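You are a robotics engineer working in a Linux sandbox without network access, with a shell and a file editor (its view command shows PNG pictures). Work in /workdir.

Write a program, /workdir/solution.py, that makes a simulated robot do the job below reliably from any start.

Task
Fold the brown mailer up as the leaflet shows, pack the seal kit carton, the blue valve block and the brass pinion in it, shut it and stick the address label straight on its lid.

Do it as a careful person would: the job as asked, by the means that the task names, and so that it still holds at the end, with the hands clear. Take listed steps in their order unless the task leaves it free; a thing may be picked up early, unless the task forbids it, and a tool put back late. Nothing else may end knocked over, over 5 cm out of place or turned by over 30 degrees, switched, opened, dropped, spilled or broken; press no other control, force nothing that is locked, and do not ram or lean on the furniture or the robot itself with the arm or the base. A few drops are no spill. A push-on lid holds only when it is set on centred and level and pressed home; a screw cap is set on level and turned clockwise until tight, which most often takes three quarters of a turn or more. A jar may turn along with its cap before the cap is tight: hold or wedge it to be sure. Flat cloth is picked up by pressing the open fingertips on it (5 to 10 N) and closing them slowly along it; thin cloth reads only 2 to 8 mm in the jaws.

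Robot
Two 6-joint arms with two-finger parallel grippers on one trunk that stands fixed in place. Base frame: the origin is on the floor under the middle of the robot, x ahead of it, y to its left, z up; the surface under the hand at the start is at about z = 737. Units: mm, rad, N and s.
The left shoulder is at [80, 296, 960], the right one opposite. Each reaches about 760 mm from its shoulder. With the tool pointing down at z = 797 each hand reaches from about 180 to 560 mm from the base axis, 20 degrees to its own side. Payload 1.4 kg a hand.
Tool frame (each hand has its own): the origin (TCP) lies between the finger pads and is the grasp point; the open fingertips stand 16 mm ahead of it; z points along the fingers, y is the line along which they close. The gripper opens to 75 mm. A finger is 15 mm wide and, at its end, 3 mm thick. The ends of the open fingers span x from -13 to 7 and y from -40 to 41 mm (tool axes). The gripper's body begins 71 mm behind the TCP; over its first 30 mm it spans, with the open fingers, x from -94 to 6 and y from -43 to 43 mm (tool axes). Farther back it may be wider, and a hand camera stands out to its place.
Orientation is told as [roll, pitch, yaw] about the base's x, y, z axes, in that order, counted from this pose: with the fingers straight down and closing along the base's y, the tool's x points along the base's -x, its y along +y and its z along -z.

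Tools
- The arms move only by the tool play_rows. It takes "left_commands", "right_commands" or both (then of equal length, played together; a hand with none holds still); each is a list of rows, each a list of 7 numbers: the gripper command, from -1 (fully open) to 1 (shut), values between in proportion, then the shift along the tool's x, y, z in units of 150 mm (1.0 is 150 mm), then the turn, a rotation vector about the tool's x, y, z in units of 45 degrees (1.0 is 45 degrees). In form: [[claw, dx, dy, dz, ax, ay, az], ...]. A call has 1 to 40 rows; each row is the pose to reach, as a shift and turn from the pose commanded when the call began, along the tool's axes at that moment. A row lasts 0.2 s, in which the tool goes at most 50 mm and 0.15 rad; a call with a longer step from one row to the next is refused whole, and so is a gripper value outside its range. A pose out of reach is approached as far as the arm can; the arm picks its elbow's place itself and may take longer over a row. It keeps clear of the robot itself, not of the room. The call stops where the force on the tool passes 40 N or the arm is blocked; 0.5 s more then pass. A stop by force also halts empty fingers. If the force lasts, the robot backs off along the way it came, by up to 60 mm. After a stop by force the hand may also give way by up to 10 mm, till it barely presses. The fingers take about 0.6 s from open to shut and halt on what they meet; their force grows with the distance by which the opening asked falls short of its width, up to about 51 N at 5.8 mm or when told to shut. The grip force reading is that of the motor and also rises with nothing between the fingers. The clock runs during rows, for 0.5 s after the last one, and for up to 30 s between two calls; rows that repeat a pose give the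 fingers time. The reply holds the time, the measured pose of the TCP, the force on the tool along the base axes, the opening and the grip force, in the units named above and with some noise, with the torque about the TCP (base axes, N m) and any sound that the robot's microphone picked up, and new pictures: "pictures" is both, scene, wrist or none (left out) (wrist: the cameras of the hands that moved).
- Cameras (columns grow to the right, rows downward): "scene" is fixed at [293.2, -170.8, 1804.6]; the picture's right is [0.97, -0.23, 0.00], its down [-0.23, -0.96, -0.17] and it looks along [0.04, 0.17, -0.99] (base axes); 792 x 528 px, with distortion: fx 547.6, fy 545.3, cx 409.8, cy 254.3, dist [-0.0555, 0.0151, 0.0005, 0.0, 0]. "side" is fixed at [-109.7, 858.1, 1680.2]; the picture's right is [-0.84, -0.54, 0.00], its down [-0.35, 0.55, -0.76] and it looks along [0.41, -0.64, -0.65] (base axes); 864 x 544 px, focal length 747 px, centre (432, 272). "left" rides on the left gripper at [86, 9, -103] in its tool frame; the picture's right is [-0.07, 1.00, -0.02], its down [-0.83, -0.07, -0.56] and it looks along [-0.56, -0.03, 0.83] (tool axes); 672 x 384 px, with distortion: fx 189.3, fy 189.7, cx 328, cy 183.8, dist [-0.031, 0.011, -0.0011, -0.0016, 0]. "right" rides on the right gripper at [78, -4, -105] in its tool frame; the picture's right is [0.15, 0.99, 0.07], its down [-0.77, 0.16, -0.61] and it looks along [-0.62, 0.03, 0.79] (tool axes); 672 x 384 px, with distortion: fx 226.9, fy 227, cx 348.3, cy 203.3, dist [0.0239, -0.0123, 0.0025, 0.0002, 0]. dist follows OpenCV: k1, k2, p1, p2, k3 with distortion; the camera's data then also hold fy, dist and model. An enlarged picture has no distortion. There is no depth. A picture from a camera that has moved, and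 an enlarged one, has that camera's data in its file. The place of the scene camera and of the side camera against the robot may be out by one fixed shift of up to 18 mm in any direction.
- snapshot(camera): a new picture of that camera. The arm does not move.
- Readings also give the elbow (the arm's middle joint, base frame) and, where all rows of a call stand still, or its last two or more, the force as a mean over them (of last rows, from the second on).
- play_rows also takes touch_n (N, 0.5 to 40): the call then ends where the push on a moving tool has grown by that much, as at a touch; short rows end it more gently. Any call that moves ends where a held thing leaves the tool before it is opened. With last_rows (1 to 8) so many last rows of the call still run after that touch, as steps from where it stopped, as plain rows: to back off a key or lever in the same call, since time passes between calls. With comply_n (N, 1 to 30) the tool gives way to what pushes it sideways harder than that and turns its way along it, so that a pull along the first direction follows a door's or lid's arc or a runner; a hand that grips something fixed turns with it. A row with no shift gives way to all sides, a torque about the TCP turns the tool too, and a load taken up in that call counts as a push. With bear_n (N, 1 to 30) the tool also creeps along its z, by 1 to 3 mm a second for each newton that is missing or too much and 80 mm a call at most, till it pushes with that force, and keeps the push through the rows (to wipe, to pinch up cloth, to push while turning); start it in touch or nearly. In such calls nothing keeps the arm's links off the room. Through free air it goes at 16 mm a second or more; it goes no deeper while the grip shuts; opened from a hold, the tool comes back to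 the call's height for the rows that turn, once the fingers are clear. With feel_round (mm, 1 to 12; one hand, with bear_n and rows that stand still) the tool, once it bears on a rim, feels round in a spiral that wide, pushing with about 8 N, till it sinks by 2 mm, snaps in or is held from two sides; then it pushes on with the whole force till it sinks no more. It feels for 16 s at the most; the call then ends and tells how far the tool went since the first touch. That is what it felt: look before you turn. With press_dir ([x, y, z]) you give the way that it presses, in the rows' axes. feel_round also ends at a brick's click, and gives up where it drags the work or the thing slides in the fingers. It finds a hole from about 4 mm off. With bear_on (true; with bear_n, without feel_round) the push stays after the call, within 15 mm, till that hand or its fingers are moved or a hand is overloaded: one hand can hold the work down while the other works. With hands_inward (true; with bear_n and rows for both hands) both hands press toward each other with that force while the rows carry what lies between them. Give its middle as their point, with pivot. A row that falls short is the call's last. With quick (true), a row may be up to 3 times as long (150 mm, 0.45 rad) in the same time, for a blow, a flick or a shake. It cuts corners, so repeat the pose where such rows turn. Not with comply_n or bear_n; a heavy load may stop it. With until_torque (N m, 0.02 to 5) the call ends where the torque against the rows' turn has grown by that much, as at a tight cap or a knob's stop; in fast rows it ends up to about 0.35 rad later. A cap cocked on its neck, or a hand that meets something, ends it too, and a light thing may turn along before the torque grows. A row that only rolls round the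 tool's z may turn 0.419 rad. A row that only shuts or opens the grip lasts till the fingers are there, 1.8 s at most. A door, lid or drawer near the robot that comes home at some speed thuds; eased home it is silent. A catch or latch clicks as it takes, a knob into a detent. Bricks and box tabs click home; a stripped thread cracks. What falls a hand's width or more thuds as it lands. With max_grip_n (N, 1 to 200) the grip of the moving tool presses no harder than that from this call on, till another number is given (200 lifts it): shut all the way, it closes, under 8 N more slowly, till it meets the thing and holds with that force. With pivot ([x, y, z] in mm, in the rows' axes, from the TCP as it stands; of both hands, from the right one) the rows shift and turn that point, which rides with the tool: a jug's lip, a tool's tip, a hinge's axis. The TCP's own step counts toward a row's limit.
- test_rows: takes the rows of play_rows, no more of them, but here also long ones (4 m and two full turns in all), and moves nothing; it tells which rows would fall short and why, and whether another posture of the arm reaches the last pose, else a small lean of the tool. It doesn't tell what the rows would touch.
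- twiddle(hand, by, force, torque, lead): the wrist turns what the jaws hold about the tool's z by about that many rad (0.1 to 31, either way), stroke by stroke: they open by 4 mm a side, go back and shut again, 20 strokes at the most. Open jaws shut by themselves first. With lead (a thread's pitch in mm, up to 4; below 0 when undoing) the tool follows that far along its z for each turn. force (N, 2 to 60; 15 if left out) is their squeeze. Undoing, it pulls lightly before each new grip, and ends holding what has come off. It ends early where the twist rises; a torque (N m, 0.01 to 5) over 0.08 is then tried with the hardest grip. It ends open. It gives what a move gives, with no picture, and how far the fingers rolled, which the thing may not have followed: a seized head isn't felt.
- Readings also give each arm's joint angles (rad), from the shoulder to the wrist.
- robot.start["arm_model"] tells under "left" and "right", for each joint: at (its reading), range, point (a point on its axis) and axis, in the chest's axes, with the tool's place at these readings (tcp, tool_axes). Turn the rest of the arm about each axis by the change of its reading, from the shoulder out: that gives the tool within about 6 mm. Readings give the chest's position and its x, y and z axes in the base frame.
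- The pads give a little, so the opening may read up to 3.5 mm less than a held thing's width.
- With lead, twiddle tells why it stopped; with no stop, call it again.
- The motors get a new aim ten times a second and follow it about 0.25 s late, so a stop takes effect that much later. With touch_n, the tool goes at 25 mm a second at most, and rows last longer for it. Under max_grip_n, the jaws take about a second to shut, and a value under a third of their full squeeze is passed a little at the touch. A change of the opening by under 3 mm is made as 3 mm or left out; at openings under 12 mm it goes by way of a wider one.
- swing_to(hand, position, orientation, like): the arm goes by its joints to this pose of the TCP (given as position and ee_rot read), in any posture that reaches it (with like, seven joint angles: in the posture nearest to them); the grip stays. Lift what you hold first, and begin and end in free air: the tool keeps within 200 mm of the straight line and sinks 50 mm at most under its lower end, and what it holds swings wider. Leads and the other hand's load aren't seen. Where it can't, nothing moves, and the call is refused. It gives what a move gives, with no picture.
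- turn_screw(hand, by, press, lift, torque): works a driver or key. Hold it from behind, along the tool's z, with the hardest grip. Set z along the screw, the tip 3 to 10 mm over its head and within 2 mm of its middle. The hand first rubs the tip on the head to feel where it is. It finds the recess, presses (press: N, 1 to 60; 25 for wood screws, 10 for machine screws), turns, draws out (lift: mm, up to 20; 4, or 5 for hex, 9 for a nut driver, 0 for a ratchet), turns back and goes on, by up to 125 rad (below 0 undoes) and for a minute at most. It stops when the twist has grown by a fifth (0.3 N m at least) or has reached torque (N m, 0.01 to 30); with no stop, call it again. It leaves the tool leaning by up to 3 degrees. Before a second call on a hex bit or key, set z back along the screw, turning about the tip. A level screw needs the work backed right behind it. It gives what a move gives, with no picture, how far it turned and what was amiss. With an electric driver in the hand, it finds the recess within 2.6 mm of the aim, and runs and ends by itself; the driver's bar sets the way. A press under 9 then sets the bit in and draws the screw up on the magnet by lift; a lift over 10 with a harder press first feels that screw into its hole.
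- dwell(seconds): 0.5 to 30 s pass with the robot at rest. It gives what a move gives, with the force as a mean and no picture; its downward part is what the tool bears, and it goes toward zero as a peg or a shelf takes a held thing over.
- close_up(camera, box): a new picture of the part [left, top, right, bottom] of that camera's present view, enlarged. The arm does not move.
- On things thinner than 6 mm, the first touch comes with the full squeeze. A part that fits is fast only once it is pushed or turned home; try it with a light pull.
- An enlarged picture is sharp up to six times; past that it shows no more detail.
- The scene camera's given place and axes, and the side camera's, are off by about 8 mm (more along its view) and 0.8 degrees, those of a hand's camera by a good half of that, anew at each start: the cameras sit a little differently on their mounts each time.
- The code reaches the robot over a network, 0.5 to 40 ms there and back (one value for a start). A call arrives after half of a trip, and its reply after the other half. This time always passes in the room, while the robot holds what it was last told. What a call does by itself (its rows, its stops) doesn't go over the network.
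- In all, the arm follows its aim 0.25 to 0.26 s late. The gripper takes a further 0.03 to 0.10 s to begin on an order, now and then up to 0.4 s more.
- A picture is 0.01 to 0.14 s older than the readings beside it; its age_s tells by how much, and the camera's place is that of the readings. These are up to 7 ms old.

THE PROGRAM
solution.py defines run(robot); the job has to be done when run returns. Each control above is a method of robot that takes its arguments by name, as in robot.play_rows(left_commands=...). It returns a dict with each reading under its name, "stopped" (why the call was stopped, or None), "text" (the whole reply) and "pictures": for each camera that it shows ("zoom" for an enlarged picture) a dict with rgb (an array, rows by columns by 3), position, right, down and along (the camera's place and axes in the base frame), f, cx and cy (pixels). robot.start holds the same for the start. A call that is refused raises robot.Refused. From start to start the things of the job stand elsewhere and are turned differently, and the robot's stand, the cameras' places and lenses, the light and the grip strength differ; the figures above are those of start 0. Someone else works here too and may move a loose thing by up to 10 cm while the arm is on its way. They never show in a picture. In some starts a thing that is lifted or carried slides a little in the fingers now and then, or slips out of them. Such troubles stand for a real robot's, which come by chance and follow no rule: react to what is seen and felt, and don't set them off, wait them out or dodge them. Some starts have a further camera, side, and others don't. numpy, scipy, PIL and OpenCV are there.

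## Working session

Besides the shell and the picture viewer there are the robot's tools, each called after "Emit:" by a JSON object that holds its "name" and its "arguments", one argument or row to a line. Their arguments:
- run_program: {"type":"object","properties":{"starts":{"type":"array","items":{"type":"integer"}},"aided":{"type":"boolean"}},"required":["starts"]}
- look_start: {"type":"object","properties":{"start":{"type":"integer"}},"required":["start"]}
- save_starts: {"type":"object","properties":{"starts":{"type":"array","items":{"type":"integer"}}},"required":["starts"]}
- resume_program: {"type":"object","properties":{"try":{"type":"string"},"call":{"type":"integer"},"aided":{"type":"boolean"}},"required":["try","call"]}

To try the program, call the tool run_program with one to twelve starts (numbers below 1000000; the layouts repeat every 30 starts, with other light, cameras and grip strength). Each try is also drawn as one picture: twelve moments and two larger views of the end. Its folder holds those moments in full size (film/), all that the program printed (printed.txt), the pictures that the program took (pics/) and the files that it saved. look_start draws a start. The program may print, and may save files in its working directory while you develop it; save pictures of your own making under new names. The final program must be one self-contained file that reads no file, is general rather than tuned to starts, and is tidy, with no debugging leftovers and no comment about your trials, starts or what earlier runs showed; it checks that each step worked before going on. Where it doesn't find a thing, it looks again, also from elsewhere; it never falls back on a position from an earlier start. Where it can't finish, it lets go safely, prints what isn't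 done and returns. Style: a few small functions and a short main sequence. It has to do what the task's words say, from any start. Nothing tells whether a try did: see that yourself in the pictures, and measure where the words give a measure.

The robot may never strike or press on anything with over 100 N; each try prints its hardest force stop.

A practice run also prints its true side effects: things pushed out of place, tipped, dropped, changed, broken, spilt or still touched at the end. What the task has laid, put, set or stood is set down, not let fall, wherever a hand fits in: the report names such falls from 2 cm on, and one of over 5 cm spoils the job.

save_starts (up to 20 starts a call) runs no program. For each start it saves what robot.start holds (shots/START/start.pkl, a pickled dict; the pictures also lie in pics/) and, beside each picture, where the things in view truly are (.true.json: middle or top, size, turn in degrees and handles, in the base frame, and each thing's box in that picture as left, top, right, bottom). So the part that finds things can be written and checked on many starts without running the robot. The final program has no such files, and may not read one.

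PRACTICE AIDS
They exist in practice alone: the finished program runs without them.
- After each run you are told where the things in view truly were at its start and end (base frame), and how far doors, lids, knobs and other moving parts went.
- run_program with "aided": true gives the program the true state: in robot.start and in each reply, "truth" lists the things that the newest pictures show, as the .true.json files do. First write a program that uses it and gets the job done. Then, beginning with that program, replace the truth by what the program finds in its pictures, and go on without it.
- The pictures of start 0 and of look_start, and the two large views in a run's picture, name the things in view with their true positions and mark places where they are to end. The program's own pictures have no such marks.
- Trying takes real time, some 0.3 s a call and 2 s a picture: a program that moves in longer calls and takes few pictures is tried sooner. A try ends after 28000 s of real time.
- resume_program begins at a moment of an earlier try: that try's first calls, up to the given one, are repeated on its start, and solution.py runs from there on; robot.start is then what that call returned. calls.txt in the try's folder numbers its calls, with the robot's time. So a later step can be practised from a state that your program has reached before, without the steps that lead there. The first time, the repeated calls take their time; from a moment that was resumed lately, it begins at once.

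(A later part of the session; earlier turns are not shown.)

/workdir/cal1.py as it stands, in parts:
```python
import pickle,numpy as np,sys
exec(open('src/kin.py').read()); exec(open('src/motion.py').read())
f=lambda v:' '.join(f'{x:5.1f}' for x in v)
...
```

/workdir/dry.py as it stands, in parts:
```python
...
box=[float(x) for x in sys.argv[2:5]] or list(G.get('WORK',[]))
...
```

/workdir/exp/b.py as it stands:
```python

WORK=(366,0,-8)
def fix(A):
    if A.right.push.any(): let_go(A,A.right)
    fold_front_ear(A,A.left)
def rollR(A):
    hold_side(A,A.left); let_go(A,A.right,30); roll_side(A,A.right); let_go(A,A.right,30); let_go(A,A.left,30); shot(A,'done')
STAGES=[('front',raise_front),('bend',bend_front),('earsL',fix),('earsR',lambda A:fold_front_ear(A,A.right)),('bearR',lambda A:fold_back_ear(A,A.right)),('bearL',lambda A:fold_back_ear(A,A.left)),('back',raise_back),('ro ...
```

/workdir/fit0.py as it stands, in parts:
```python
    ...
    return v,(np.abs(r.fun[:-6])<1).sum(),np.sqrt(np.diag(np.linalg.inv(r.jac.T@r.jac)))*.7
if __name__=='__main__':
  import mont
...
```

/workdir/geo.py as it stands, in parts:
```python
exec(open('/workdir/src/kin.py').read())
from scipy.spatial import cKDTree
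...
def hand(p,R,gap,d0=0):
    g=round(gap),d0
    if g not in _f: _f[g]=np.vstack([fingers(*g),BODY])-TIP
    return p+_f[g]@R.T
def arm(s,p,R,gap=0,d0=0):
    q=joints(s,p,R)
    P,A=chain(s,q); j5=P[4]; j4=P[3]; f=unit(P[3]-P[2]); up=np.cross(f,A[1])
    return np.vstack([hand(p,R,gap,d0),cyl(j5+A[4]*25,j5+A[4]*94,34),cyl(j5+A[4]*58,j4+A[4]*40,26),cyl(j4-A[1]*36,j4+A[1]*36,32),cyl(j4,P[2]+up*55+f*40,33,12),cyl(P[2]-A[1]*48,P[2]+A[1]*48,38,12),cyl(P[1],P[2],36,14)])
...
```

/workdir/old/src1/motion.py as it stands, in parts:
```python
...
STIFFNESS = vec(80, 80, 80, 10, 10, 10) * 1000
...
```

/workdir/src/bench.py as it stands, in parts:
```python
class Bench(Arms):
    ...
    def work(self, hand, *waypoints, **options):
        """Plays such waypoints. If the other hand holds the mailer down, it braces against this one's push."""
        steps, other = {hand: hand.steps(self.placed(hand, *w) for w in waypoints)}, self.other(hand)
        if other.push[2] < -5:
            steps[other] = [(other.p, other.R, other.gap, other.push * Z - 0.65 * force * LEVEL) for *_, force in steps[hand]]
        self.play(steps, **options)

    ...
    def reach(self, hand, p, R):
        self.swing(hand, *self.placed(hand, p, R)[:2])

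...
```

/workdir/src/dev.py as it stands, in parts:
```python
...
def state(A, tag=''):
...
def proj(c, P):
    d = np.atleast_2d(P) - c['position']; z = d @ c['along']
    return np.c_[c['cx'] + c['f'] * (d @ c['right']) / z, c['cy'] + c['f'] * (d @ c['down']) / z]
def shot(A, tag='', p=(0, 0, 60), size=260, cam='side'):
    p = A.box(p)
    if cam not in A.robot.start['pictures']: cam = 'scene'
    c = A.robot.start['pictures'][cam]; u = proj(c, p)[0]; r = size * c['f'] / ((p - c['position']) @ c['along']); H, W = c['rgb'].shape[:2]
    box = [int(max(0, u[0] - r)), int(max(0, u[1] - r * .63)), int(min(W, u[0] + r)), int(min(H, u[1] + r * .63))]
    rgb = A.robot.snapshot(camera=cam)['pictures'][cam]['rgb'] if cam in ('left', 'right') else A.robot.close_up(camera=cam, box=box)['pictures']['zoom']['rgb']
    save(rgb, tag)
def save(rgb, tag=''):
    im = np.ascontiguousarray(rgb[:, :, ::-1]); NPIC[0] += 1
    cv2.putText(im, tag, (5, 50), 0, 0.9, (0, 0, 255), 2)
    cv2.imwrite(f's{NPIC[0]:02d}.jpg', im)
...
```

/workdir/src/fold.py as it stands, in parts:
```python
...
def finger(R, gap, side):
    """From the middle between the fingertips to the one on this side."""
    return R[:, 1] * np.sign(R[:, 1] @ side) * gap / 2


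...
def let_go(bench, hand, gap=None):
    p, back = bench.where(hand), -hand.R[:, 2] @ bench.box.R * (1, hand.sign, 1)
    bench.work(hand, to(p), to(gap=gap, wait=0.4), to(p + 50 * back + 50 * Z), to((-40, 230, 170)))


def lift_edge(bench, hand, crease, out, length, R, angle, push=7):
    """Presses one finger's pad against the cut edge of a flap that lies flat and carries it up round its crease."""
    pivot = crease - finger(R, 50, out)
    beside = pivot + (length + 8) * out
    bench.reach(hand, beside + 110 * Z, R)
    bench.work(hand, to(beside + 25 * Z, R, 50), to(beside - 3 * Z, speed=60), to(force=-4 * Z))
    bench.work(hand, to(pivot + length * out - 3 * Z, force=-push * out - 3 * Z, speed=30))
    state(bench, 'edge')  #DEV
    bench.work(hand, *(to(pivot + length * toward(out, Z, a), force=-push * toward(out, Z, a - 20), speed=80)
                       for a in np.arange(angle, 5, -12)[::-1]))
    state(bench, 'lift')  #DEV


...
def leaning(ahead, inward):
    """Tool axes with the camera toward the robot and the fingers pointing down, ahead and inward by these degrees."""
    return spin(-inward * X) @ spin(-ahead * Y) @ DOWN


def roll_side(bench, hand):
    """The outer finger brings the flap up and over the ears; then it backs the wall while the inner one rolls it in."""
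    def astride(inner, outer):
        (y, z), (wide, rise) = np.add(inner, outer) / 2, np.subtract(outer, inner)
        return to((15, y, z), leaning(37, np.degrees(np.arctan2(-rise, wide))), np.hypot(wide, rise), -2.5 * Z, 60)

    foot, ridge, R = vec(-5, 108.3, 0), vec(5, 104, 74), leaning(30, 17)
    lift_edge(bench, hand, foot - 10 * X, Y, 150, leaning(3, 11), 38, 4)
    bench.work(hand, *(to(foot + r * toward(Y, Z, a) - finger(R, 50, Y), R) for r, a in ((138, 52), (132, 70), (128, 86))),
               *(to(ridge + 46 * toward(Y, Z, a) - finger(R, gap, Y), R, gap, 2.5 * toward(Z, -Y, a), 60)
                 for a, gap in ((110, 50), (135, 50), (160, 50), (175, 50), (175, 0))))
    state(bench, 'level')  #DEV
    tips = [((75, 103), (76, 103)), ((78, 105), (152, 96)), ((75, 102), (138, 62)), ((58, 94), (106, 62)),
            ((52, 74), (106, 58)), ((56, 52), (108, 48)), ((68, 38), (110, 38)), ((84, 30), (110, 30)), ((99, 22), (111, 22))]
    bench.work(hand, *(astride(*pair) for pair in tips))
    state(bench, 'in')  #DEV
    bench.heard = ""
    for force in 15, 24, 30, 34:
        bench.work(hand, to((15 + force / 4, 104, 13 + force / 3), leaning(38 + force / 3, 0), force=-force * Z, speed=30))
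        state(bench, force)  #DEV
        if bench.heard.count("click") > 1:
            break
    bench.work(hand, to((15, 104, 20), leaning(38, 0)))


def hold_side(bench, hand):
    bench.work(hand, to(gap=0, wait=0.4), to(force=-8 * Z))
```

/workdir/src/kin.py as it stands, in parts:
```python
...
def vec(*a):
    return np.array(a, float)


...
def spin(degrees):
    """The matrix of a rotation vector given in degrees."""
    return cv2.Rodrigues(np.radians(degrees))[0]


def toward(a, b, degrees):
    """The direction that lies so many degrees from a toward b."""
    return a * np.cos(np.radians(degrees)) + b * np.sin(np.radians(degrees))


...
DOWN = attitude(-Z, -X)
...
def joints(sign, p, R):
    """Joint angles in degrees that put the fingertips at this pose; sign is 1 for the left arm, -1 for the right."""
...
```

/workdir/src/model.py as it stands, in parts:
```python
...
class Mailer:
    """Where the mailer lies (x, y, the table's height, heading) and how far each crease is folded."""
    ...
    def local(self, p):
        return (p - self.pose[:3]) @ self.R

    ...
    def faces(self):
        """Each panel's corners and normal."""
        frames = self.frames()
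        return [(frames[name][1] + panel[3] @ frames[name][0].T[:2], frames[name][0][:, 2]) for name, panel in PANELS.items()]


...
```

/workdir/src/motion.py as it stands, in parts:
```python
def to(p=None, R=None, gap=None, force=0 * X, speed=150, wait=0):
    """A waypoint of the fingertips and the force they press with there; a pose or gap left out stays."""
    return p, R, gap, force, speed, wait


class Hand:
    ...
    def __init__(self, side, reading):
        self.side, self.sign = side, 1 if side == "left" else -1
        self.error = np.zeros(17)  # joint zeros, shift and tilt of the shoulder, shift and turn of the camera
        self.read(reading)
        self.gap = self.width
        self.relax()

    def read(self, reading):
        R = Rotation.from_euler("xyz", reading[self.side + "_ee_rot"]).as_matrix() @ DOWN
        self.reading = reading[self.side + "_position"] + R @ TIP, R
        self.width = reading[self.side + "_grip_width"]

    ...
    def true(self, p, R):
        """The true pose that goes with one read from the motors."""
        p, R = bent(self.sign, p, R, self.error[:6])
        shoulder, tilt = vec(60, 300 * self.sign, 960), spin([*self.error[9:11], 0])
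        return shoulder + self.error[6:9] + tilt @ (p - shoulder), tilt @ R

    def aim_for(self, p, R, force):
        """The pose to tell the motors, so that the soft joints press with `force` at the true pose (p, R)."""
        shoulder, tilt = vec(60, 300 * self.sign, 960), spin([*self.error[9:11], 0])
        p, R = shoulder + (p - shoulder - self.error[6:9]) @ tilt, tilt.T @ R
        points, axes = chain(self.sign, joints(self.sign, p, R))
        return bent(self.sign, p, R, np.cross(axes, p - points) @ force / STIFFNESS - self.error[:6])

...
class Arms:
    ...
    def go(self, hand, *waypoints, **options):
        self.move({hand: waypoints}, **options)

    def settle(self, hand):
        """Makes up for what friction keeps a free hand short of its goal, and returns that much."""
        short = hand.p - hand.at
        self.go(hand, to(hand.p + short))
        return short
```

```bash
cd /workdir && cat > t.py <<'E'
exec(open('geo.py').read())
np.set_printoptions(precision=0,suppress=True)
for x,z,lean in (393,760,37),(403,760,39),(393,760,30),(380,760,30),(380,760,37),(410,760,37):
    R=spin(-lean*Y)@DOWN; p=vec(x,104,z); a=arm(1,p,R,12)
    d=np.linalg.norm(np.maximum(0,np.maximum(vec(-100,-390,760)-a,a-vec(143,390,853))),axis=1)
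    print(x,z,lean,joints(1,p,R),d.min().round(),a[d.argmin()])
E
python3 t.py
```

```text
393 760 37 [-37.  26. 131.  -8.  21. -31.] 79.0 [222.  92. 799.]
403 760 39 [-37.  27. 131. -11.  22. -30.] 88.0 [231.  92. 817.]
393 760 30 [-35.  27. 125.   3.  17. -31.] 85.0 [228.  92. 820.]
380 760 30 [-36.  26. 127.   2.  17. -33.] 72.0 [215.  92. 820.]
380 760 37 [-39.  24. 134.  -9.  22. -33.] 66.0 [209.  92. 799.]
410 760 37 [-36.  28. 128.  -7.  21. -30.] 90.0 [ 98. 265. 943.]
```

```bash
cd /workdir && python3 - <<'E'
s=open('src/motion.py').read()
s=s.replace("np.cross(axes, p - points) @ force / STIFFNESS","np.cross(axes, p + R @ self.contact - points) @ force / STIFFNESS")
s=s.replace("        self.read(reading)\n        self.gap","        self.contact = 0 * X  # from the fingertips to where the hand presses, in its own axes\n        self.read(reading)\n        self.gap")
open('src/motion.py','w').write(s)
s=open('src/fold.py').read()
a=s.index('    bench.heard = ""'); b=s.index('def hold_side')
s=s[:a]+'''    bench.heard, hand.contact = "", vec(8, 0, -82)
    for force in 15, 24, 30, 34:
        bench.work(hand, to((25, 104, 16), force=-force * Z, speed=30))
        state(bench, force)  #DEV
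        if bench.heard.count("click") > 1:
            break
    bench.work(hand, to((25, 104, 22)))
    hand.contact = 0 * X


'''+s[b:]
s=s.replace("to((15, y, z), leaning(37,","to((25, y, z), leaning(36,").replace("vec(5, 104, 74), leaning(30, 17)","vec(10, 104, 74), leaning(32, 17)")
open('src/fold.py','w').write(s)
E
./mk exp/b.py from=038_start0:rollL; python3 dry.py 0 378 2 -7
```

```text
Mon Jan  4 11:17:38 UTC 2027
resume 038_start0 call 130
!! left J4 raise_front:525>hold_down:494=2
!! left BODY roll_side:624=23
!! right BODY rollR:728>roll_side:624=7 rollR:728>roll_side:628=24
dry: t 203 calls 115
```

```bash
cd /workdir && sed -n '624p;628p' solution.py; cat > t.py <<'E'
exec(open('geo.py').read())
np.set_printoptions(precision=0,suppress=True)
for x,y,z,lean,t in (403,110,820,36,32),(403,82,815,36,34),(403,82,815,36,20),(403,82,815,25,34):
  for hd in 0,7,-7:
    R=spin(hd*Z)@spin(-t*X)@spin(-lean*Y)@DOWN; p=vec(x,y,z); a=arm(1,p,R,12)
    d=np.linalg.norm(np.maximum(0,np.maximum(vec(-100,-390,760)-a,a-vec(143,390,853))),axis=1)
    print(x,z,lean,t,hd,joints(1,p,R),d.min().round(),a[d.argmin()])
E
python3 t.py
```

```text
        bench.work(hand, to((25, 104, 16), force=-force * Z, speed=30))
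    bench.work(hand, to((25, 104, 22)))
403 820 36 32 0 [-20.  13. 143. -22. -12. -36.] 90.0 [233. 138. 852.]
403 820 36 32 7 [-23.  12. 145. -23.  -5. -42.] 87.0 [230. 127. 857.]
403 820 36 32 -7 [-18.  14. 140. -19. -18. -29.] 93.0 [236. 143. 862.]
403 815 36 34 0 [-24.  16. 142. -25. -10. -40.] 90.0 [233. 104. 851.]
403 815 36 34 7 [-27.  16. 143. -27.  -3. -46.] 87.0 [230. 103. 855.]
403 815 36 34 -7 [-22.  18. 139. -23. -17. -33.] 93.0 [236. 116. 857.]
403 815 36 20 0 [-31.  15. 134. -10.   3. -36.] 90.0 [233. 103. 852.]
403 815 36 20 7 [-33.  15. 134.  -9.   9. -43.] 88.0 [231.  88. 855.]
403 815 36 20 -7 [-28.  16. 134. -10.  -2. -29.] 92.0 [235. 106. 859.]
403 815 25 34 0 [-21.  19. 131.  -8. -19. -35.] 95.0 [109. 277. 948.]
403 815 25 34 7 [-23.  18. 134. -11. -13. -42.] 96.0 [108. 275. 949.]
403 815 25 34 -7 [-19.  21. 128.  -4. -24. -28.] 94.0 [109. 279. 947.]
```

Emit:
{"name": "resume_program", "arguments": {
  "try": "038_start0",
  "call": 130,
  "aided": true
}}

```text
start 0: the program ran to its end; ended at 241 s after 25 calls; force stops 0; side effects: sp box right back ear is still touched; sp box right side is still touched; sp box left side is still touched; sp box left inner is still touched; sp box right front ear is still touched; picture: runs/043_start0/film.png
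truly, at the start (base frame, mm): brown mailer middle [382.0, 15.0, 739.0], turned -96.0 degrees; seal kit carton middle [328.0, 345.0, 746.0], turned 45.0 degrees; brown mailer inside top [386.0, 15.0, 740.0], turned -96.0 degrees; blue valve block middle [481.0, 296.0, 745.0], turned -13.0 degrees; brass pinion middle [250.0, 260.0, 745.0], turned 61.0 degrees; address label middle [371.0, -345.0, 812.0], turned -84.0 degrees; label feeder middle [406.0, -342.0, 775.0], turned -84.0 degrees; brown mailer left front ear middle [297.0, 161.0, 739.0], turned to -0.0 degrees (shut 90.0, open 0.0); brown mailer left inner wall middle [408.0, 238.0, 739.0], turned to 0.0 degrees (shut 90.0, open 0.0); brown mailer left wall top middle [403.0, 199.0, 739.0], turned to 0.0 degrees (shut 90.0, open 0.0); brown mailer left outer wall middle [399.0, 160.0, 739.0], turned to 0.0 degrees (shut 90.0, open 0.0); brown mailer right inner wall middle [357.0, -207.0, 739.0], turned to 0.0 degrees (shut 90.0, open 0.0); brown mailer right wall top middle [362.0, -168.0, 739.0], turned to 0.0 degrees (shut 90.0, open 0.0); brown mailer front wall middle [280.0, 27.0, 739.0], turned to 0.0 degrees (shut 90.0, open 0.0); brown mailer left back ear middle [499.0, 138.0, 739.0], turned to 0.0 degrees (shut 90.0, open 0.0); brown mailer right outer wall middle [366.0, -129.0, 739.0], turned to -0.0 degrees (shut 90.0, open 0.0)
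truly, at the end (base frame, mm): brown mailer middle [371.0, 1.0, 739.0], turned -97.0 degrees; seal kit carton middle [328.0, 345.0, 746.0], turned 45.0 degrees; brown mailer inside top [375.0, 1.0, 740.0], turned -97.0 degrees; blue valve block middle [481.0, 296.0, 745.0], turned -13.0 degrees; brass pinion middle [250.0, 260.0, 745.0], turned 61.0 degrees; address label middle [371.0, -345.0, 812.0], turned -84.0 degrees; brown mailer left outer wall middle [384.0, 109.0, 775.0], turned to 90.0 degrees (shut 90.0, open 0.0); brown mailer left inner wall middle [383.0, 103.0, 778.0], turned to 110.3 degrees (shut 90.0, open 0.0); brown mailer left back ear middle [424.0, 101.0, 777.0], turned to 89.6 degrees (shut 90.0, open 0.0); brown mailer right back ear middle [398.0, -115.0, 777.0], turned to 76.4 degrees (shut 90.0, open 0.0); brown mailer right outer wall middle [353.0, -143.0, 739.0], turned to -0.0 degrees (shut 90.0, open 0.0); brown mailer left wall top middle [384.0, 106.0, 813.0], turned to 69.7 degrees (shut 90.0, open 0.0); brown mailer right front ear middle [320.0, -102.0, 775.0], turned to 82.5 degrees (shut 90.0, open 0.0); brown mailer left front ear middle [346.0, 110.0, 775.0], turned to 89.6 degrees (shut 90.0, open 0.0); brown mailer right wall top middle [348.0, -182.0, 739.0], turned to 0.0 degrees (shut 90.0, open 0.0); brown mailer right inner wall middle [343.0, -221.0, 739.0], turned to -0.0 degrees (shut 90.0, open 0.0)
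truly, parts that move: brown mailer left front ear turns from 90 (shut) to 0 (open) degrees: -0 at the start, -0 to 91.2 on the way, 89.6 at the end; brown mailer left inner wall turns from 90 (shut) to 0 (open) degrees: 0 at the start, 0 to 110.5 on the way, 110.3 at the end; brown mailer left wall top turns from 90 (shut) to 0 (open) degrees: 0 at the start, 0 to 80.7 on the way, 69.7 at the end; brown mailer left outer wall turns from 90 (shut) to 0 (open) degrees: 0 at the start, 0 to 90.3 on the way, 90 at the end; brown mailer right inner wall turns from 90 (shut) to 0 (open) degrees: 0 at the start, 0 to 0 on the way, -0 at the end; brown mailer right wall top turns from 90 (shut) to 0 (open) degrees: 0 at the start, 0 to 0 on the way, 0 at the end; brown mailer front wall turns from 90 (shut) to 0 (open) degrees: 0 at the start, 0 to 83.5 on the way, 83.5 at the end; brown mailer left back ear turns from 90 (shut) to 0 (open) degrees: 0 at the start, 0 to 89.9 on the way, 89.6 at the end
```

```bash
cd /workdir && ./last 1 1 700
```

```text
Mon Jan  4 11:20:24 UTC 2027
== runs/043_start0
== rollL call 130
[edge] 198 l=(-17,233,5 e 2,1,-3 w50 F-0.1,-3.9,-4.6 N6) r=(27,-104,41 e 1,-4,0 w2 F0.2,2.1,-5.4 N7) box=378,1,739,-7,0 BW=86 FW=82 LBE=87 LFE=88 RBE=88 RFE=90
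[lift] 200 l=(-24,197,92 e 9,5,5 w50 F1.0,-2.6,1.3 N4) box=375,-1,739,-6,0 LIW=12 LOW=24 LWT=13
[level] 204 l=(8,54,77 e 2,4,1 w0 F-0.5,0.7,-1.2 N6) r=(28,-107,41 e 0,-0,1 w2 F-0.1,0.1,-5.4 N6) LBE=89 LFE=91 LIW=16 LOW=87 LWT=81
[in] 210 l=(30,97,39 e -5,8,-17 w14 F5.2,-0.3,-13.3 N15) box=378,-2,739,-7,0 LIW=100 LOW=90 LWT=72
[15] 210 l=(32,100,27 e -7,4,-11 w13 F4.5,0.3,-20.0 N18) LIW=104
[24] 211 l=(29,103,16 e -4,1,0 w12 F1.4,1.1,-20.4 N21) LIW=107 LWT=69
stop stopped in row 1 (left hand): the held thing left the tool; 
[30] 214 l=(26,106,11 e -1,-2,5 w11 F1.6,1.3,-24.4 N25)
[34] 215 
[rollL done] 216 l=(30,100,19 e -5,4,3 w11 F-4.1,1.3,6.2 N6) box=376,-2,739,-6,0 LIW=109
== rollR call 142
[edge] 226 l=(27,104,18 e 2,4,4 w8 F-1.9,-1.8,-4.8 N6) r=(2,-214,18 e -17,-20,-16 w49 F-0.2,3.4,-12.0 N12) box=372,0,739,-7,0 BW=84 RBE=84
[lift] 228 r=(-13,-189,96 e -2,-13,1 w50 F0.1,-0.4,1.4 N3)
[level] 232 l=(27,108,18 e 1,0,4 w8 F-2.4,0.3,-4.5 N6) r=(1,-65,66 e 9,7,12 w0 F-0.5,-0.5,1.3 N3)
[in] 238 r=(16,-108,16 e 9,3,6 w12 F1.0,0.2,-1.9 N2)
[15] 239 r=(11,-114,6 e 14,10,10 w12 F3.6,-0.2,-12.3 N9) RBE=81 RFE=84
[24] 239 r=(13,-115,4 e 12,11,12 w12 F3.5,-0.9,-18.1 N14) RBE=77
[30] 240 r=(12,-116,2 e 13,12,14 w12 F4.1,-1.3,-22.9 N21)
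EXC Failed('a pose was out of reach') ['rollR:728', 'roll_side:624', 'work:445', 'play:199', 'note:178']
[exc] 241 l=(27,108,17 e 0,0,0 w8 F0.0,0.0,0.0 N5) r=(11,-117,2 e 0,0,0 w12 F0.0,0.0,0.0 N19)
right hand out of reach, approached as far as the arm can: row 1 (row 1: the arm would meet the robot's body; short by 14.0 mm and 0.052 rad)
```

View /workdir/pics/m.png

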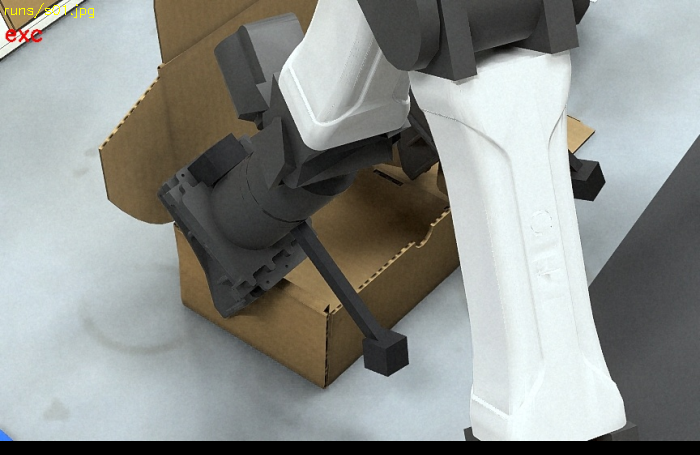

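```bash
cd /workdir && cat > lay.py <<'E'
import json,glob
exec(open('src/kin.py').read()); exec(open('src/model.py').read())
def truth(n):
    T={}
    for f in glob.glob(f'shots/{n}/pics/*.true.json'):
        for t in json.load(open(f))['things']: T[t['name']]=t
    return T
if __name__=='__main__':
  ims=[]
  for n in range(30):
    T=truth(n); im=np.full((230,340,3),255,np.uint8); k=.24
    px=lambda P:np.int32(np.c_[180-P[:,1]*k,235-P[:,0]*k])
    m=T['brown mailer']
    for c,_ in Mailer(m['centre'][0],m['centre'][1],0,m['yaw']+90).faces(): cv2.fillPoly(im,[px(c)],(120,170,210))
    for c,_ in Mailer(368,0,0,-3).faces(): cv2.polylines(im,[px(c)],True,(0,0,255),1)
    for name,col in ('seal kit carton',(0,160,0)),('blue valve block',(255,0,0)),('brass pinion',(0,200,220)),('label feeder',(40,40,40)),('address label',(200,200,200)):
        if name in T:
            t=T[name]; s=np.array(t['size'])/2
            cv2.fillPoly(im,[px(np.array(t['centre'])+(np.array([(1,1,0),(1,-1,0),(-1,-1,0),(-1,1,0)])*s)@spin(t['yaw']*Z).T)],col)
    for sg in 1,-1: cv2.circle(im,tuple(int(v) for v in px(np.array([[60,300*sg]]))[0]),int(490*k),(200,200,200),1)
    cv2.putText(im,str(n),(3,15),0,.6,(0,0,0),2); cv2.rectangle(im,(0,0),(339,229),0,1); ims.append(im)
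  cv2.imwrite('pics/m.png',np.vstack([np.hstack(ims[i:i+5]) for i in range(0,30,5)]))
E
python3 lay.py
```

```text
(no output)
```

View /workdir/pics/m.png

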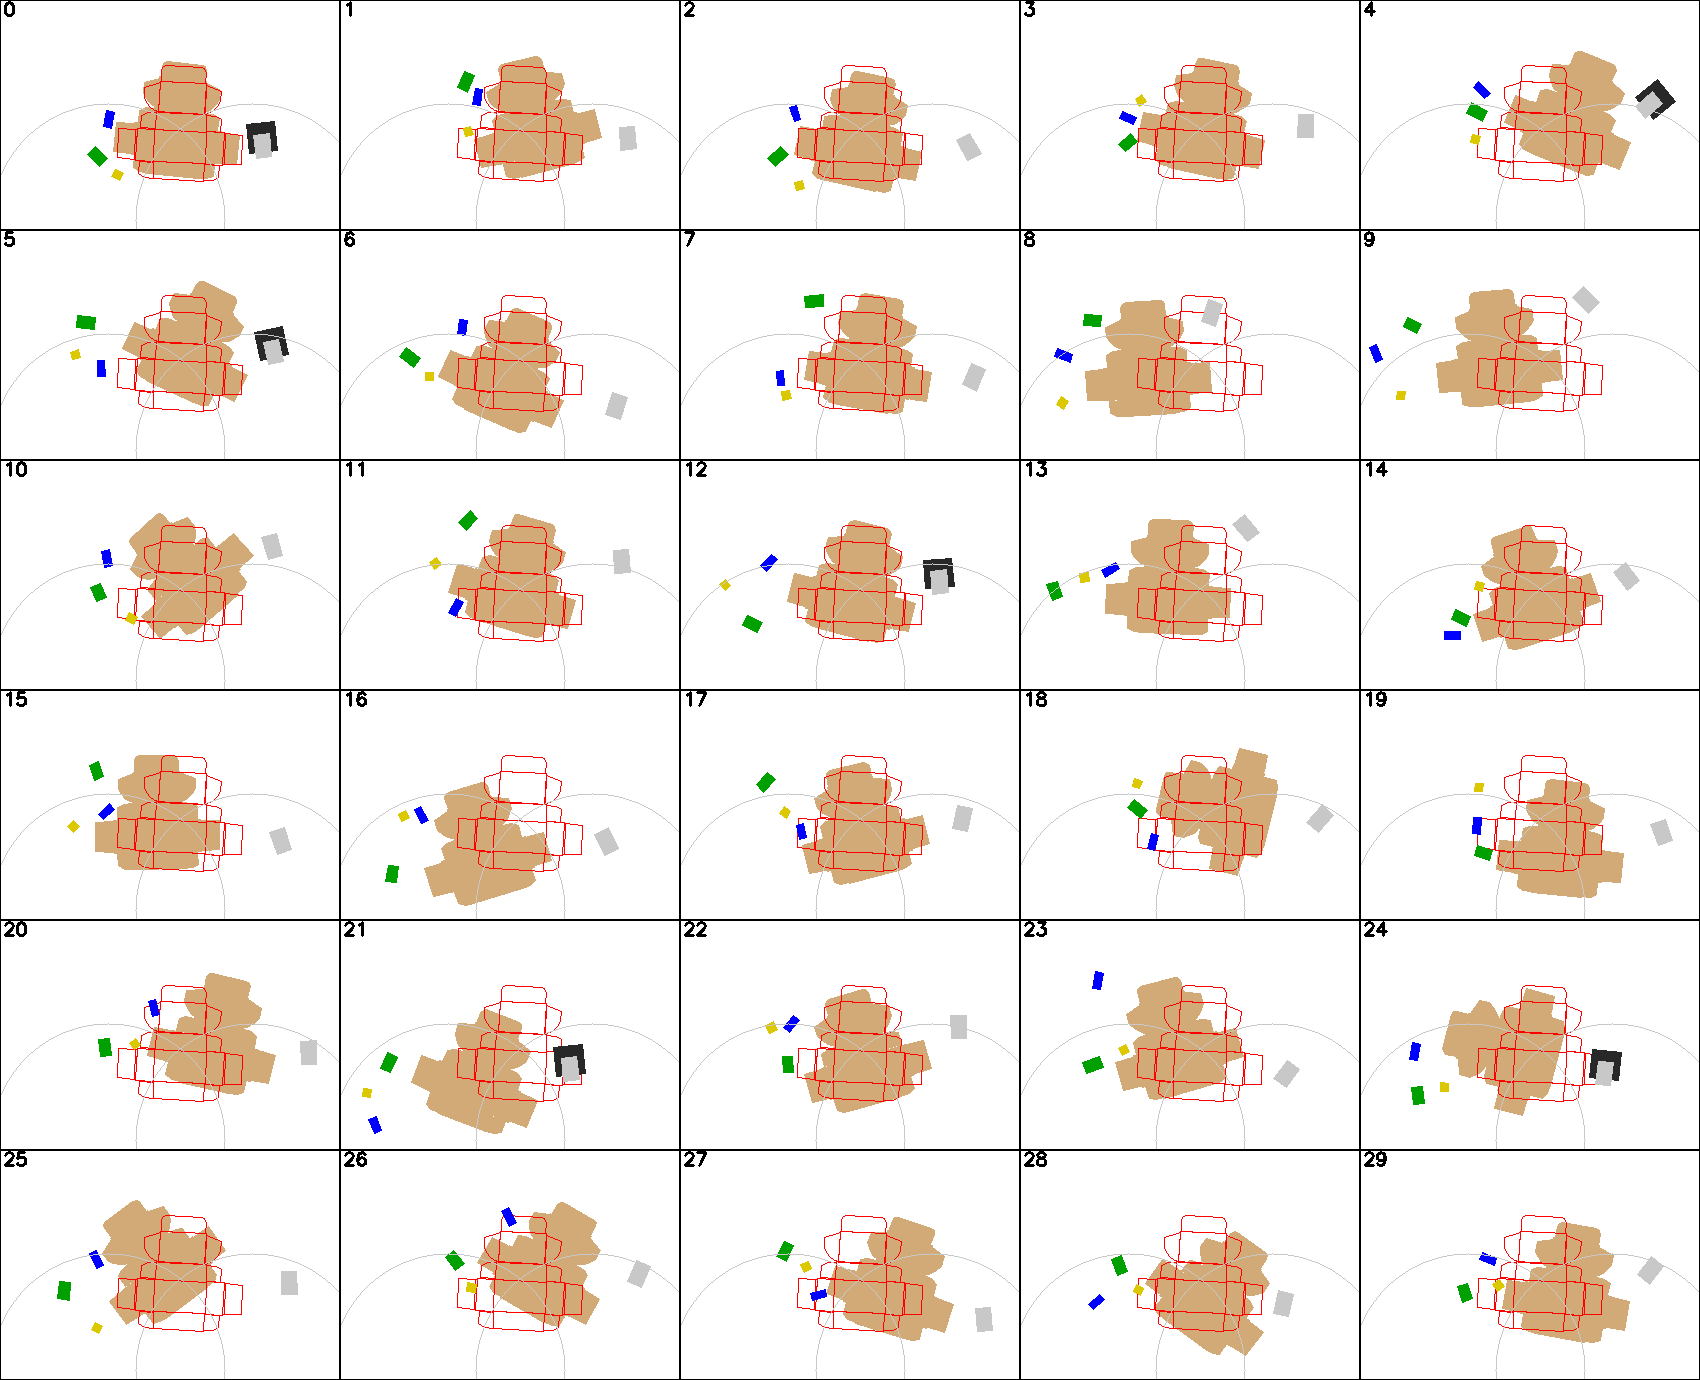

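```bash
cd /workdir && python3 - <<'E'
s=open('src/fold.py').read()
a=s.index('    bench.heard, hand.contact')
s=s[:a]+'''

def press_tabs(bench, hand):
    """Squeezes the rolled wall shut and leans the palm on its ridge till both tabs click."""
    p = vec(28, 105, 20)
    bench.heard, hand.contact = "", vec(8, 0, -82)
    for force in 20, 27, 33, 33:
        bench.work(hand, to(p + 8 * Z, leaning(39, 0), 0, wait=0.6), max_grip_n=200)
        state(bench, 'sq')  #DEV
        bench.work(hand, to(gap=14), to(p, gap=0, wait=0.6), to(p, force=-force * Z, speed=30, wait=0.6), max_grip_n=5)
        state(bench, force)  #DEV
        if bench.heard.count("click") > 1:
            break
    bench.work(hand, to(p), max_grip_n=200)
    hand.contact = 0 * X


def shift(bench, hand, x, y, heading):
    """Slides the mailer to another place by the wall that this hand has hold of, and holds it down there."""
    p, R = bench.box.local(hand.at), bench.box.R.T @ hand.axes
    bench.box.pose[[0, 1, 3]] = x, y, heading
    bench.go(hand, to(bench.box(p), bench.box.R @ R, speed=60))
    bench.settle(hand)
    bench.go(hand, to(bench.box(p), force=-10 * Z))
'''
s=s.replace(", ((99, 22), (111, 22))]","]")
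open('src/fold.py','w').write(s)
s=open('exp/b.py').read()
a=s.index('def rollR'); b=s.index('STAGES=')
s=s[:a]+'''def sh(A):
    let_go(A,A.right,30); shift(A,A.left,385,65,-8)
def tabR(A):
    press_tabs(A,A.right); let_go(A,A.right,30); let_go(A,A.left,30); shot(A,'done')
'''+s[b:].replace("('rollR',rollR)","('tabL',lambda A:press_tabs(A,A.left)),('shift',sh),('rollR',lambda A:roll_side(A,A.right)),('tabR',tabR)")
open('exp/b.py','w').write(s)
E
./mk exp/b.py from=038_start0:rollL; python3 dry.py 0 378 2 -7
```

```text
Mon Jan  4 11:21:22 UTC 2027
resume 038_start0 call 130
!! left J4 raise_front:525>hold_down:494=2
!! left BODY press_tabs:631=20
!! right BODY tabR:742>press_tabs:631=15
dry: t 236 calls 125
```

Emit:
{"name": "resume_program", "arguments": {
  "try": "038_start0",
  "call": 130,
  "aided": true
}}

```text
start 0: the program ran to its end; ended at 272 s after 33 calls; force stops 0; side effects: none; picture: runs/044_start0/film.png
truly, at the start (base frame, mm): brown mailer middle [382.0, 15.0, 739.0], turned -96.0 degrees; seal kit carton middle [328.0, 345.0, 746.0], turned 45.0 degrees; brown mailer inside top [386.0, 15.0, 740.0], turned -96.0 degrees; blue valve block middle [481.0, 296.0, 745.0], turned -13.0 degrees; brass pinion middle [250.0, 260.0, 745.0], turned 61.0 degrees; address label middle [371.0, -345.0, 812.0], turned -84.0 degrees; label feeder middle [406.0, -342.0, 775.0], turned -84.0 degrees; brown mailer left front ear middle [297.0, 161.0, 739.0], turned to -0.0 degrees (shut 90.0, open 0.0); brown mailer left inner wall middle [408.0, 238.0, 739.0], turned to 0.0 degrees (shut 90.0, open 0.0); brown mailer left wall top middle [403.0, 199.0, 739.0], turned to 0.0 degrees (shut 90.0, open 0.0); brown mailer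 left outer wall middle [399.0, 160.0, 739.0], turned to 0.0 degrees (shut 90.0, open 0.0); brown mailer right inner wall middle [357.0, -207.0, 739.0], turned to 0.0 degrees (shut 90.0, open 0.0); brown mailer right wall top middle [362.0, -168.0, 739.0], turned to 0.0 degrees (shut 90.0, open 0.0); brown mailer front wall middle [280.0, 27.0, 739.0], turned to 0.0 degrees (shut 90.0, open 0.0); brown mailer left back ear middle [499.0, 138.0, 739.0], turned to 0.0 degrees (shut 90.0, open 0.0); brown mailer right outer wall middle [366.0, -129.0, 739.0], turned to -0.0 degrees (shut 90.0, open 0.0)
truly, at the end (base frame, mm): brown mailer middle [376.0, 67.0, 739.0], turned -98.0 degrees; seal kit carton middle [328.0, 345.0, 746.0], turned 45.0 degrees; brown mailer inside top [380.0, 66.0, 740.0], turned -98.0 degrees; blue valve block middle [481.0, 296.0, 745.0], turned -13.0 degrees; brass pinion middle [250.0, 260.0, 745.0], turned 61.0 degrees; address label middle [371.0, -345.0, 812.0], turned -84.0 degrees; brown mailer right lid wing middle [423.0, -66.0, 877.0], turned to 0.5 degrees (shut 90.0, open 0.0); brown mailer left lid wing middle [458.0, 181.0, 877.0], turned to 0.0 degrees (shut 90.0, open 0.0); brown mailer left wall top middle [390.0, 171.0, 812.0], turned to 82.8 degrees (shut 90.0, open 0.0); brown mailer right inner wall middle [344.0, -155.0, 739.0], turned to 0.1 degrees (shut 90.0, open 0.0); brown mailer left front ear middle [353.0, 176.0, 775.0], turned to 89.6 degrees (shut 90.0, open 0.0); brown mailer right front ear middle [323.0, -33.0, 775.0], turned to 88.4 degrees (shut 90.0, open 0.0); brown mailer right wall top middle [349.0, -116.0, 739.0], turned to -0.0 degrees (shut 90.0, open 0.0); brown mailer left outer wall middle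 [391.0, 174.0, 775.0], turned to 89.7 degrees (shut 90.0, open 0.0); brown mailer left inner wall middle [390.0, 167.0, 776.0], turned to 96.6 degrees (shut 90.0, open 0.0); brown mailer right outer wall middle [355.0, -77.0, 739.0], turned to 0.1 degrees (shut 90.0, open 0.0)
truly, parts that move: brown mailer left front ear turns from 90 (shut) to 0 (open) degrees: -0 at the start, -0 to 89.9 on the way, 89.6 at the end; brown mailer left inner wall turns from 90 (shut) to 0 (open) degrees: 0 at the start, 0 to 111.4 on the way, 96.6 at the end; brown mailer left wall top turns from 90 (shut) to 0 (open) degrees: 0 at the start, 0 to 83.4 on the way, 82.8 at the end; brown mailer left outer wall turns from 90 (shut) to 0 (open) degrees: 0 at the start, 0 to 90.3 on the way, 89.7 at the end; brown mailer right inner wall turns from 90 (shut) to 0 (open) degrees: 0 at the start, 0 to 0.1 on the way, 0.1 at the end; brown mailer right wall top turns from 90 (shut) to 0 (open) degrees: 0 at the start, -0.1 to 0 on the way, -0 at the end; brown mailer front wall turns from 90 (shut) to 0 (open) degrees: 0 at the start, 0 to 87.8 on the way, 87.8 at the end; brown mailer left back ear turns from 90 (shut) to 0 (open) degrees: 0 at the start, 0 to 89.9 on the way, 89.6 at the end
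```

```bash
cd /workdir && ./last 1 1 700
```

```text
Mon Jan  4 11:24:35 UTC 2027
== runs/044_start0
== rollL call 130
[edge] 198 l=(-16,233,5 e 1,1,-3 w50 F-0.0,-4.0,-4.7 N6) r=(27,-104,41 e 1,-4,0 w2 F0.2,2.0,-5.3 N7) box=378,2,739,-7,0 BW=86 FW=82 LBE=87 LFE=88 RBE=87 RFE=90
[lift] 200 l=(-24,197,92 e 9,5,5 w50 F0.8,-2.4,1.5 N7) r=(27,-105,41 e 1,-2,1 w2 F0.1,2.1,-5.5 N6) box=376,-1,739,-6,0 LIW=13 LOW=23 LWT=14 RBE=89
[level] 204 l=(8,55,76 e 2,3,2 w0 F-0.9,0.8,-0.6 N4) r=(27,-108,41 e 0,-0,1 w2 F0.1,0.1,-5.6 N6) LBE=89 LFE=90 LIW=20 LOW=86 LWT=79
[in] 209 l=(25,93,34 e -0,4,-4 w26 F1.2,0.4,-5.0 N4) LIW=85 LOW=89 LWT=75
[rollL done] 209 
== tabL call 136
[sq] 211 l=(28,103,34 e 0,2,-6 w8 F3.5,-0.2,-5.6 N5) box=376,-3,739,-7,0 LIW=111 LWT=69
[20] 214 l=(27,106,18 e 1,-1,2 w9 F2.2,0.7,-18.2 N17) r=(28,-105,40 e 1,2,1 w3 F-0.1,0.1,-5.4 N5) LIW=107 LWT=73
[sq] 216 l=(29,103,22 e -1,2,6 w8 F-3.9,0.2,6.5 N4)
[27] 219 l=(23,109,14 e 5,-4,6 w10 F3.2,1.1,-24.2 N25) LIW=99 LWT=81 heard: click, click
[tabL done] 220 l=(29,103,19 e -1,2,1 w9 F-1.3,0.2,1.9 N6)
== shift call 141
[shift done] 227 l=(25,104,18 e 3,-1,1 w8 F-0.0,0.0,-11.1 N8) r=(-26,-293,170 e -1,-3,-0 w30 F-1.3,0.0,1.0 N3) box=376,65,739,-8,0 FW=87
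== rollR call 145
[edge] 231 r=(-14,-232,5 e -1,-2,-3 w50 F0.1,4.0,-5.0 N8)
[lift] 233 r=(-10,-187,97 e -5,-14,-0 w50 F-0.4,0.1,1.8 N4)
[level] 238 r=(1,-66,66 e 9,8,12 w0 F-0.2,-0.0,0.6 N2) RBE=84
[in] 243 r=(17,-100,25 e 8,3,5 w26 F1.0,0.1,-1.9 N5)
[rollR done] 243 
== tabR call 151
[sq] 244 r=(18,-104,23 e 10,-1,5 w2 F2.5,0.0,-0.3 N1) BW=89 RBE=90
[20] 247 r=(21,-106,9 e 7,1,11 w3 F2.1,-1.6,-13.3 N16) BW=91
[sq] 249 r=(23,-107,18 e 5,2,10 w2 F-1.5,-0.7,4.4 N6) box=376,63,741,-7,1 RBE=88 RFE=88
[27] 252 r=(19,-110,10 e 9,5,10 w3 F5.0,-1.1,-22.2 N21) box=376,64,739,-8,0
[sq] 254 r=(25,-107,20 e 3,2,8 w3 F-1.9,-0.7,4.1 N5) LWT=83
[33] 258 r=(19,-113,8 e 9,8,12 w2 F5.3,-1.6,-26.1 N25)
[sq] 260 r=(26,-106,21 e 2,1,7 w2 F-3.3,-0.7,4.0 N5) LIW=97
[33] 263 r=(19,-112,8 e 9,7,12 w3 F5.2,-1.6,-26.5 N24)
[tabR done] 272 l=(-40,231,167 e -0,-1,3 w30 F-1.4,-0.3,2.4 N2) r=(-40,-228,168 e -0,-2,2 w30 F-1.4,-0.5,1.9 N3) box=376,67,739,-8,0
== end call 163
[end done] 272 
```

View /workdir/pics/m.png

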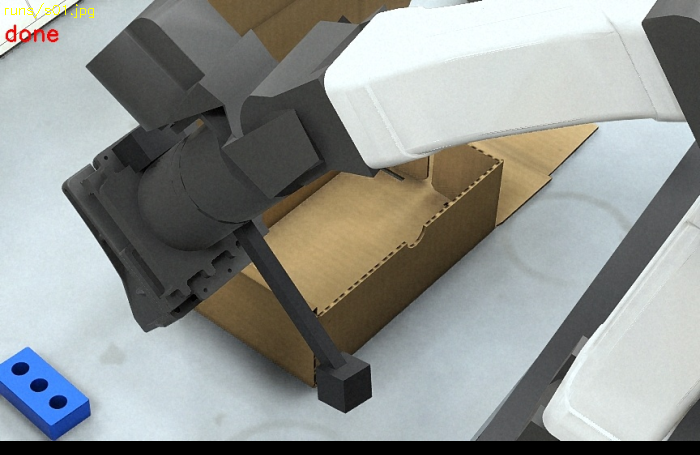

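```bash
cd /workdir && python3 - <<'E'
s=open('src/fold.py').read()
s=s.replace("force=-push * out - 3 * Z, speed=30))","force=-7 * out - 2.5 * Z, speed=30))")
s=s.replace("for force in 20, 27, 33, 33:","for force in 12, 17, 22, 27, 33, 33:")
open('src/fold.py','w').write(s)
E
./mk exp/b.py from=044_start0:rollR
```

```text
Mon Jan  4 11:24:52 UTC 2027
resume 044_start0 call 145
```

Emit:
{"name": "resume_program", "arguments": {
  "try": "044_start0",
  "call": 145,
  "aided": true
}}

```text
start 0: the program ran to its end; ended at 282 s after 22 calls; force stops 0; side effects: none; picture: runs/045_start0/film.png
truly, at the start (base frame, mm): brown mailer middle [382.0, 15.0, 739.0], turned -96.0 degrees; seal kit carton middle [328.0, 345.0, 746.0], turned 45.0 degrees; brown mailer inside top [386.0, 15.0, 740.0], turned -96.0 degrees; blue valve block middle [481.0, 296.0, 745.0], turned -13.0 degrees; brass pinion middle [250.0, 260.0, 745.0], turned 61.0 degrees; address label middle [371.0, -345.0, 812.0], turned -84.0 degrees; label feeder middle [406.0, -342.0, 775.0], turned -84.0 degrees; brown mailer left front ear middle [297.0, 161.0, 739.0], turned to -0.0 degrees (shut 90.0, open 0.0); brown mailer left inner wall middle [408.0, 238.0, 739.0], turned to 0.0 degrees (shut 90.0, open 0.0); brown mailer left wall top middle [403.0, 199.0, 739.0], turned to 0.0 degrees (shut 90.0, open 0.0); brown mailer left outer wall middle [399.0, 160.0, 739.0], turned to 0.0 degrees (shut 90.0, open 0.0); brown mailer right inner wall middle [357.0, -207.0, 739.0], turned to 0.0 degrees (shut 90.0, open 0.0); brown mailer right wall top middle [362.0, -168.0, 739.0], turned to 0.0 degrees (shut 90.0, open 0.0); brown mailer front wall middle [280.0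, 27.0, 739.0], turned to 0.0 degrees (shut 90.0, open 0.0); brown mailer left back ear middle [499.0, 138.0, 739.0], turned to 0.0 degrees (shut 90.0, open 0.0); brown mailer right outer wall middle [366.0, -129.0, 739.0], turned to -0.0 degrees (shut 90.0, open 0.0)
truly, at the end (base frame, mm): brown mailer middle [372.0, 64.0, 739.0], turned -99.0 degrees; seal kit carton middle [328.0, 345.0, 746.0], turned 45.0 degrees; brown mailer inside top [376.0, 63.0, 740.0], turned -99.0 degrees; blue valve block middle [481.0, 296.0, 745.0], turned -13.0 degrees; brass pinion middle [250.0, 260.0, 745.0], turned 61.0 degrees; address label middle [371.0, -345.0, 812.0], turned -84.0 degrees; brown mailer right lid wing middle [418.0, -70.0, 877.0], turned to -0.6 degrees (shut 90.0, open 0.0); brown mailer left lid wing middle [458.0, 176.0, 877.0], turned to 0.0 degrees (shut 90.0, open 0.0); brown mailer left wall top middle [389.0, 168.0, 812.0], turned to 85.4 degrees (shut 90.0, open 0.0); brown mailer right inner wall middle [335.0, -157.0, 739.0], turned to -0.0 degrees (shut 90.0, open 0.0); brown mailer left front ear middle [354.0, 173.0, 773.0], turned to 89.6 degrees (shut 90.0, open 0.0); brown mailer right wall top middle [342.0, -119.0, 739.0], turned to -0.1 degrees (shut 90.0, open 0.0); brown mailer right front ear middle [319.0, -35.0, 773.0], turned to 87.0 degrees (shut 90.0, open 0.0); brown mailer left outer wall middle [390.0, 171.0, 775.0], turned to 89.6 degrees (shut 90.0, open 0.0); brown mailer left inner wall middle [389.0, 164.0, 776.0], turned to 94.0 degrees (shut 90.0, open 0.0); brown mailer right back ear middle [390.0, -49.0, 774.0], turned to 83.8 degrees (shut 90.0, open 0.0)
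truly, parts that move: brown mailer left front ear turns from 90 (shut) to 0 (open) degrees: -0 at the start, -0 to 89.9 on the way, 89.6 at the end; brown mailer left inner wall turns from 90 (shut) to 0 (open) degrees: 0 at the start, 0 to 111.4 on the way, 94 at the end; brown mailer left wall top turns from 90 (shut) to 0 (open) degrees: 0 at the start, 0 to 86.1 on the way, 85.4 at the end; brown mailer left outer wall turns from 90 (shut) to 0 (open) degrees: 0 at the start, 0 to 90.3 on the way, 89.6 at the end; brown mailer right inner wall turns from 90 (shut) to 0 (open) degrees: 0 at the start, -0.2 to 0 on the way, -0 at the end; brown mailer right wall top turns from 90 (shut) to 0 (open) degrees: 0 at the start, -0.3 to 0 on the way, -0.1 at the end; brown mailer front wall turns from 90 (shut) to 0 (open) degrees: 0 at the start, 0 to 90.9 on the way, 90.9 at the end; brown mailer left back ear turns from 90 (shut) to 0 (open) degrees: 0 at the start, 0 to 89.9 on the way, 89.6 at the end
```

```bash
cd /workdir && ./last 1 1 700
```

```text
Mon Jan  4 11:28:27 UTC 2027
== runs/045_start0
== rollR call 145
[edge] 231 l=(25,102,18 e 3,1,1 w8 F0.0,-4.2,-11.0 N12) r=(-15,-233,4 e -0,-0,-2 w50 F0.2,6.9,-4.6 N7) box=376,65,739,-8,0 BW=87 FW=87 LBE=90 LFE=90 LIW=99 LOW=90 LWT=82 RBE=88 RFE=90
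[lift] 233 r=(-11,-188,97 e -4,-14,0 w50 F-0.4,-0.1,2.2 N5)
[level] 238 r=(1,-66,66 e 9,8,12 w0 F-0.0,0.1,0.1 N8) RBE=84
[in] 243 l=(26,105,18 e 3,-2,1 w8 F-0.2,-0.2,-10.7 N11) r=(17,-100,24 e 8,3,6 w26 F0.7,-0.1,-1.5 N2)
[rollR done] 243 
== tabR call 151
[sq] 244 r=(17,-104,23 e 11,-1,5 w2 F2.7,0.1,-0.7 N1) BW=89 RBE=90
[12] 247 r=(24,-104,19 e 4,-1,1 w2 F3.5,-0.0,-12.1 N12)
[sq] 249 r=(26,-104,23 e 2,-1,5 w2 F-1.6,-0.7,2.8 N4)
[17] 252 r=(23,-106,10 e 5,1,10 w3 F1.5,-1.4,-10.5 N9) BW=91
[sq] 253 l=(28,101,18 e 2,1,1 w8 F-0.2,0.5,-10.5 N10) r=(22,-109,20 e 6,4,8 w2 F-0.7,-0.4,2.9 N6) box=375,61,742,-8,2 RBE=88 RFE=88
[22] 257 r=(21,-112,8 e 7,7,12 w3 F2.2,-1.6,-14.6 N14) box=374,62,739,-8,0
[sq] 258 r=(23,-109,17 e 5,4,11 w2 F-3.3,-1.2,6.0 N7) box=374,61,741,-8,1 LIW=97
[27] 262 r=(17,-112,5 e 11,7,15 w3 F3.3,-1.9,-18.8 N18) box=373,62,739,-9,0
[sq] 264 r=(23,-108,16 e 5,3,12 w2 F-3.1,-0.8,6.2 N4) box=373,62,741,-9,1 LWT=84
[33] 267 r=(17,-115,6 e 11,10,14 w3 F5.0,-1.9,-25.4 N23) box=373,62,739,-9,0
[sq] 269 r=(24,-109,18 e 4,4,10 w3 F-3.0,-0.8,5.1 N7) box=373,62,741,-9,1 LIW=95
[33] 273 r=(19,-115,1 e 9,10,19 w3 F3.7,-2.4,-21.8 N21) box=373,62,739,-9,0 RBE=86
[tabR done] 282 l=(-42,231,165 e 2,-1,5 w30 F-1.8,-0.3,3.2 N3) r=(-38,-226,173 e -2,-4,-3 w30 F0.4,0.2,-1.0 N3) box=372,64,739,-9,0 FW=91 RBE=84
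== end call 167
[end done] 282 
```

```bash
cd /workdir && cat >> src/dev.py <<'E'
def tipshot(A, h, tag='', r=70):
    c = A.robot.snapshot(camera=h.side)['pictures'][h.side]; u = proj(c, h.reading[0])[0]
    save(A.robot.close_up(camera=h.side, box=[int(u[0] - r), int(u[1] - r * .6), int(u[0] + r), int(u[1] + r * .6)])['pictures']['zoom']['rgb'], tag)
E
cat > exp/t.py <<'E'
def t(A):
    h=A.right; R=leaning(3,11); pivot=vec(-15,108.3,0)-finger(R,50,Y); out=Y; length=150
    beside=pivot+(length+8)*out
    A.reach(h,beside+110*Z,R)
    A.work(h,to(beside+25*Z,R,50),to(beside-3*Z,speed=60),to(force=-4*Z)); state(A,'down'); tipshot(A,h,'down')
    A.work(h,to(pivot+length*out-3*Z,force=-7*out-2.5*Z,speed=30)); state(A,'edge'); tipshot(A,h,'edge')
    for a in 2,4:
        A.work(h,to(pivot+length*toward(out,Z,a),force=-7*toward(out,Z,a-20),speed=80)); state(A,a); tipshot(A,h,str(a))
STAGES=[('rollR',t)]
E
./mk exp/t.py from=044_start0:rollR
```

```text
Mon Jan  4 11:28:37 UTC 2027
resume 044_start0 call 145
```

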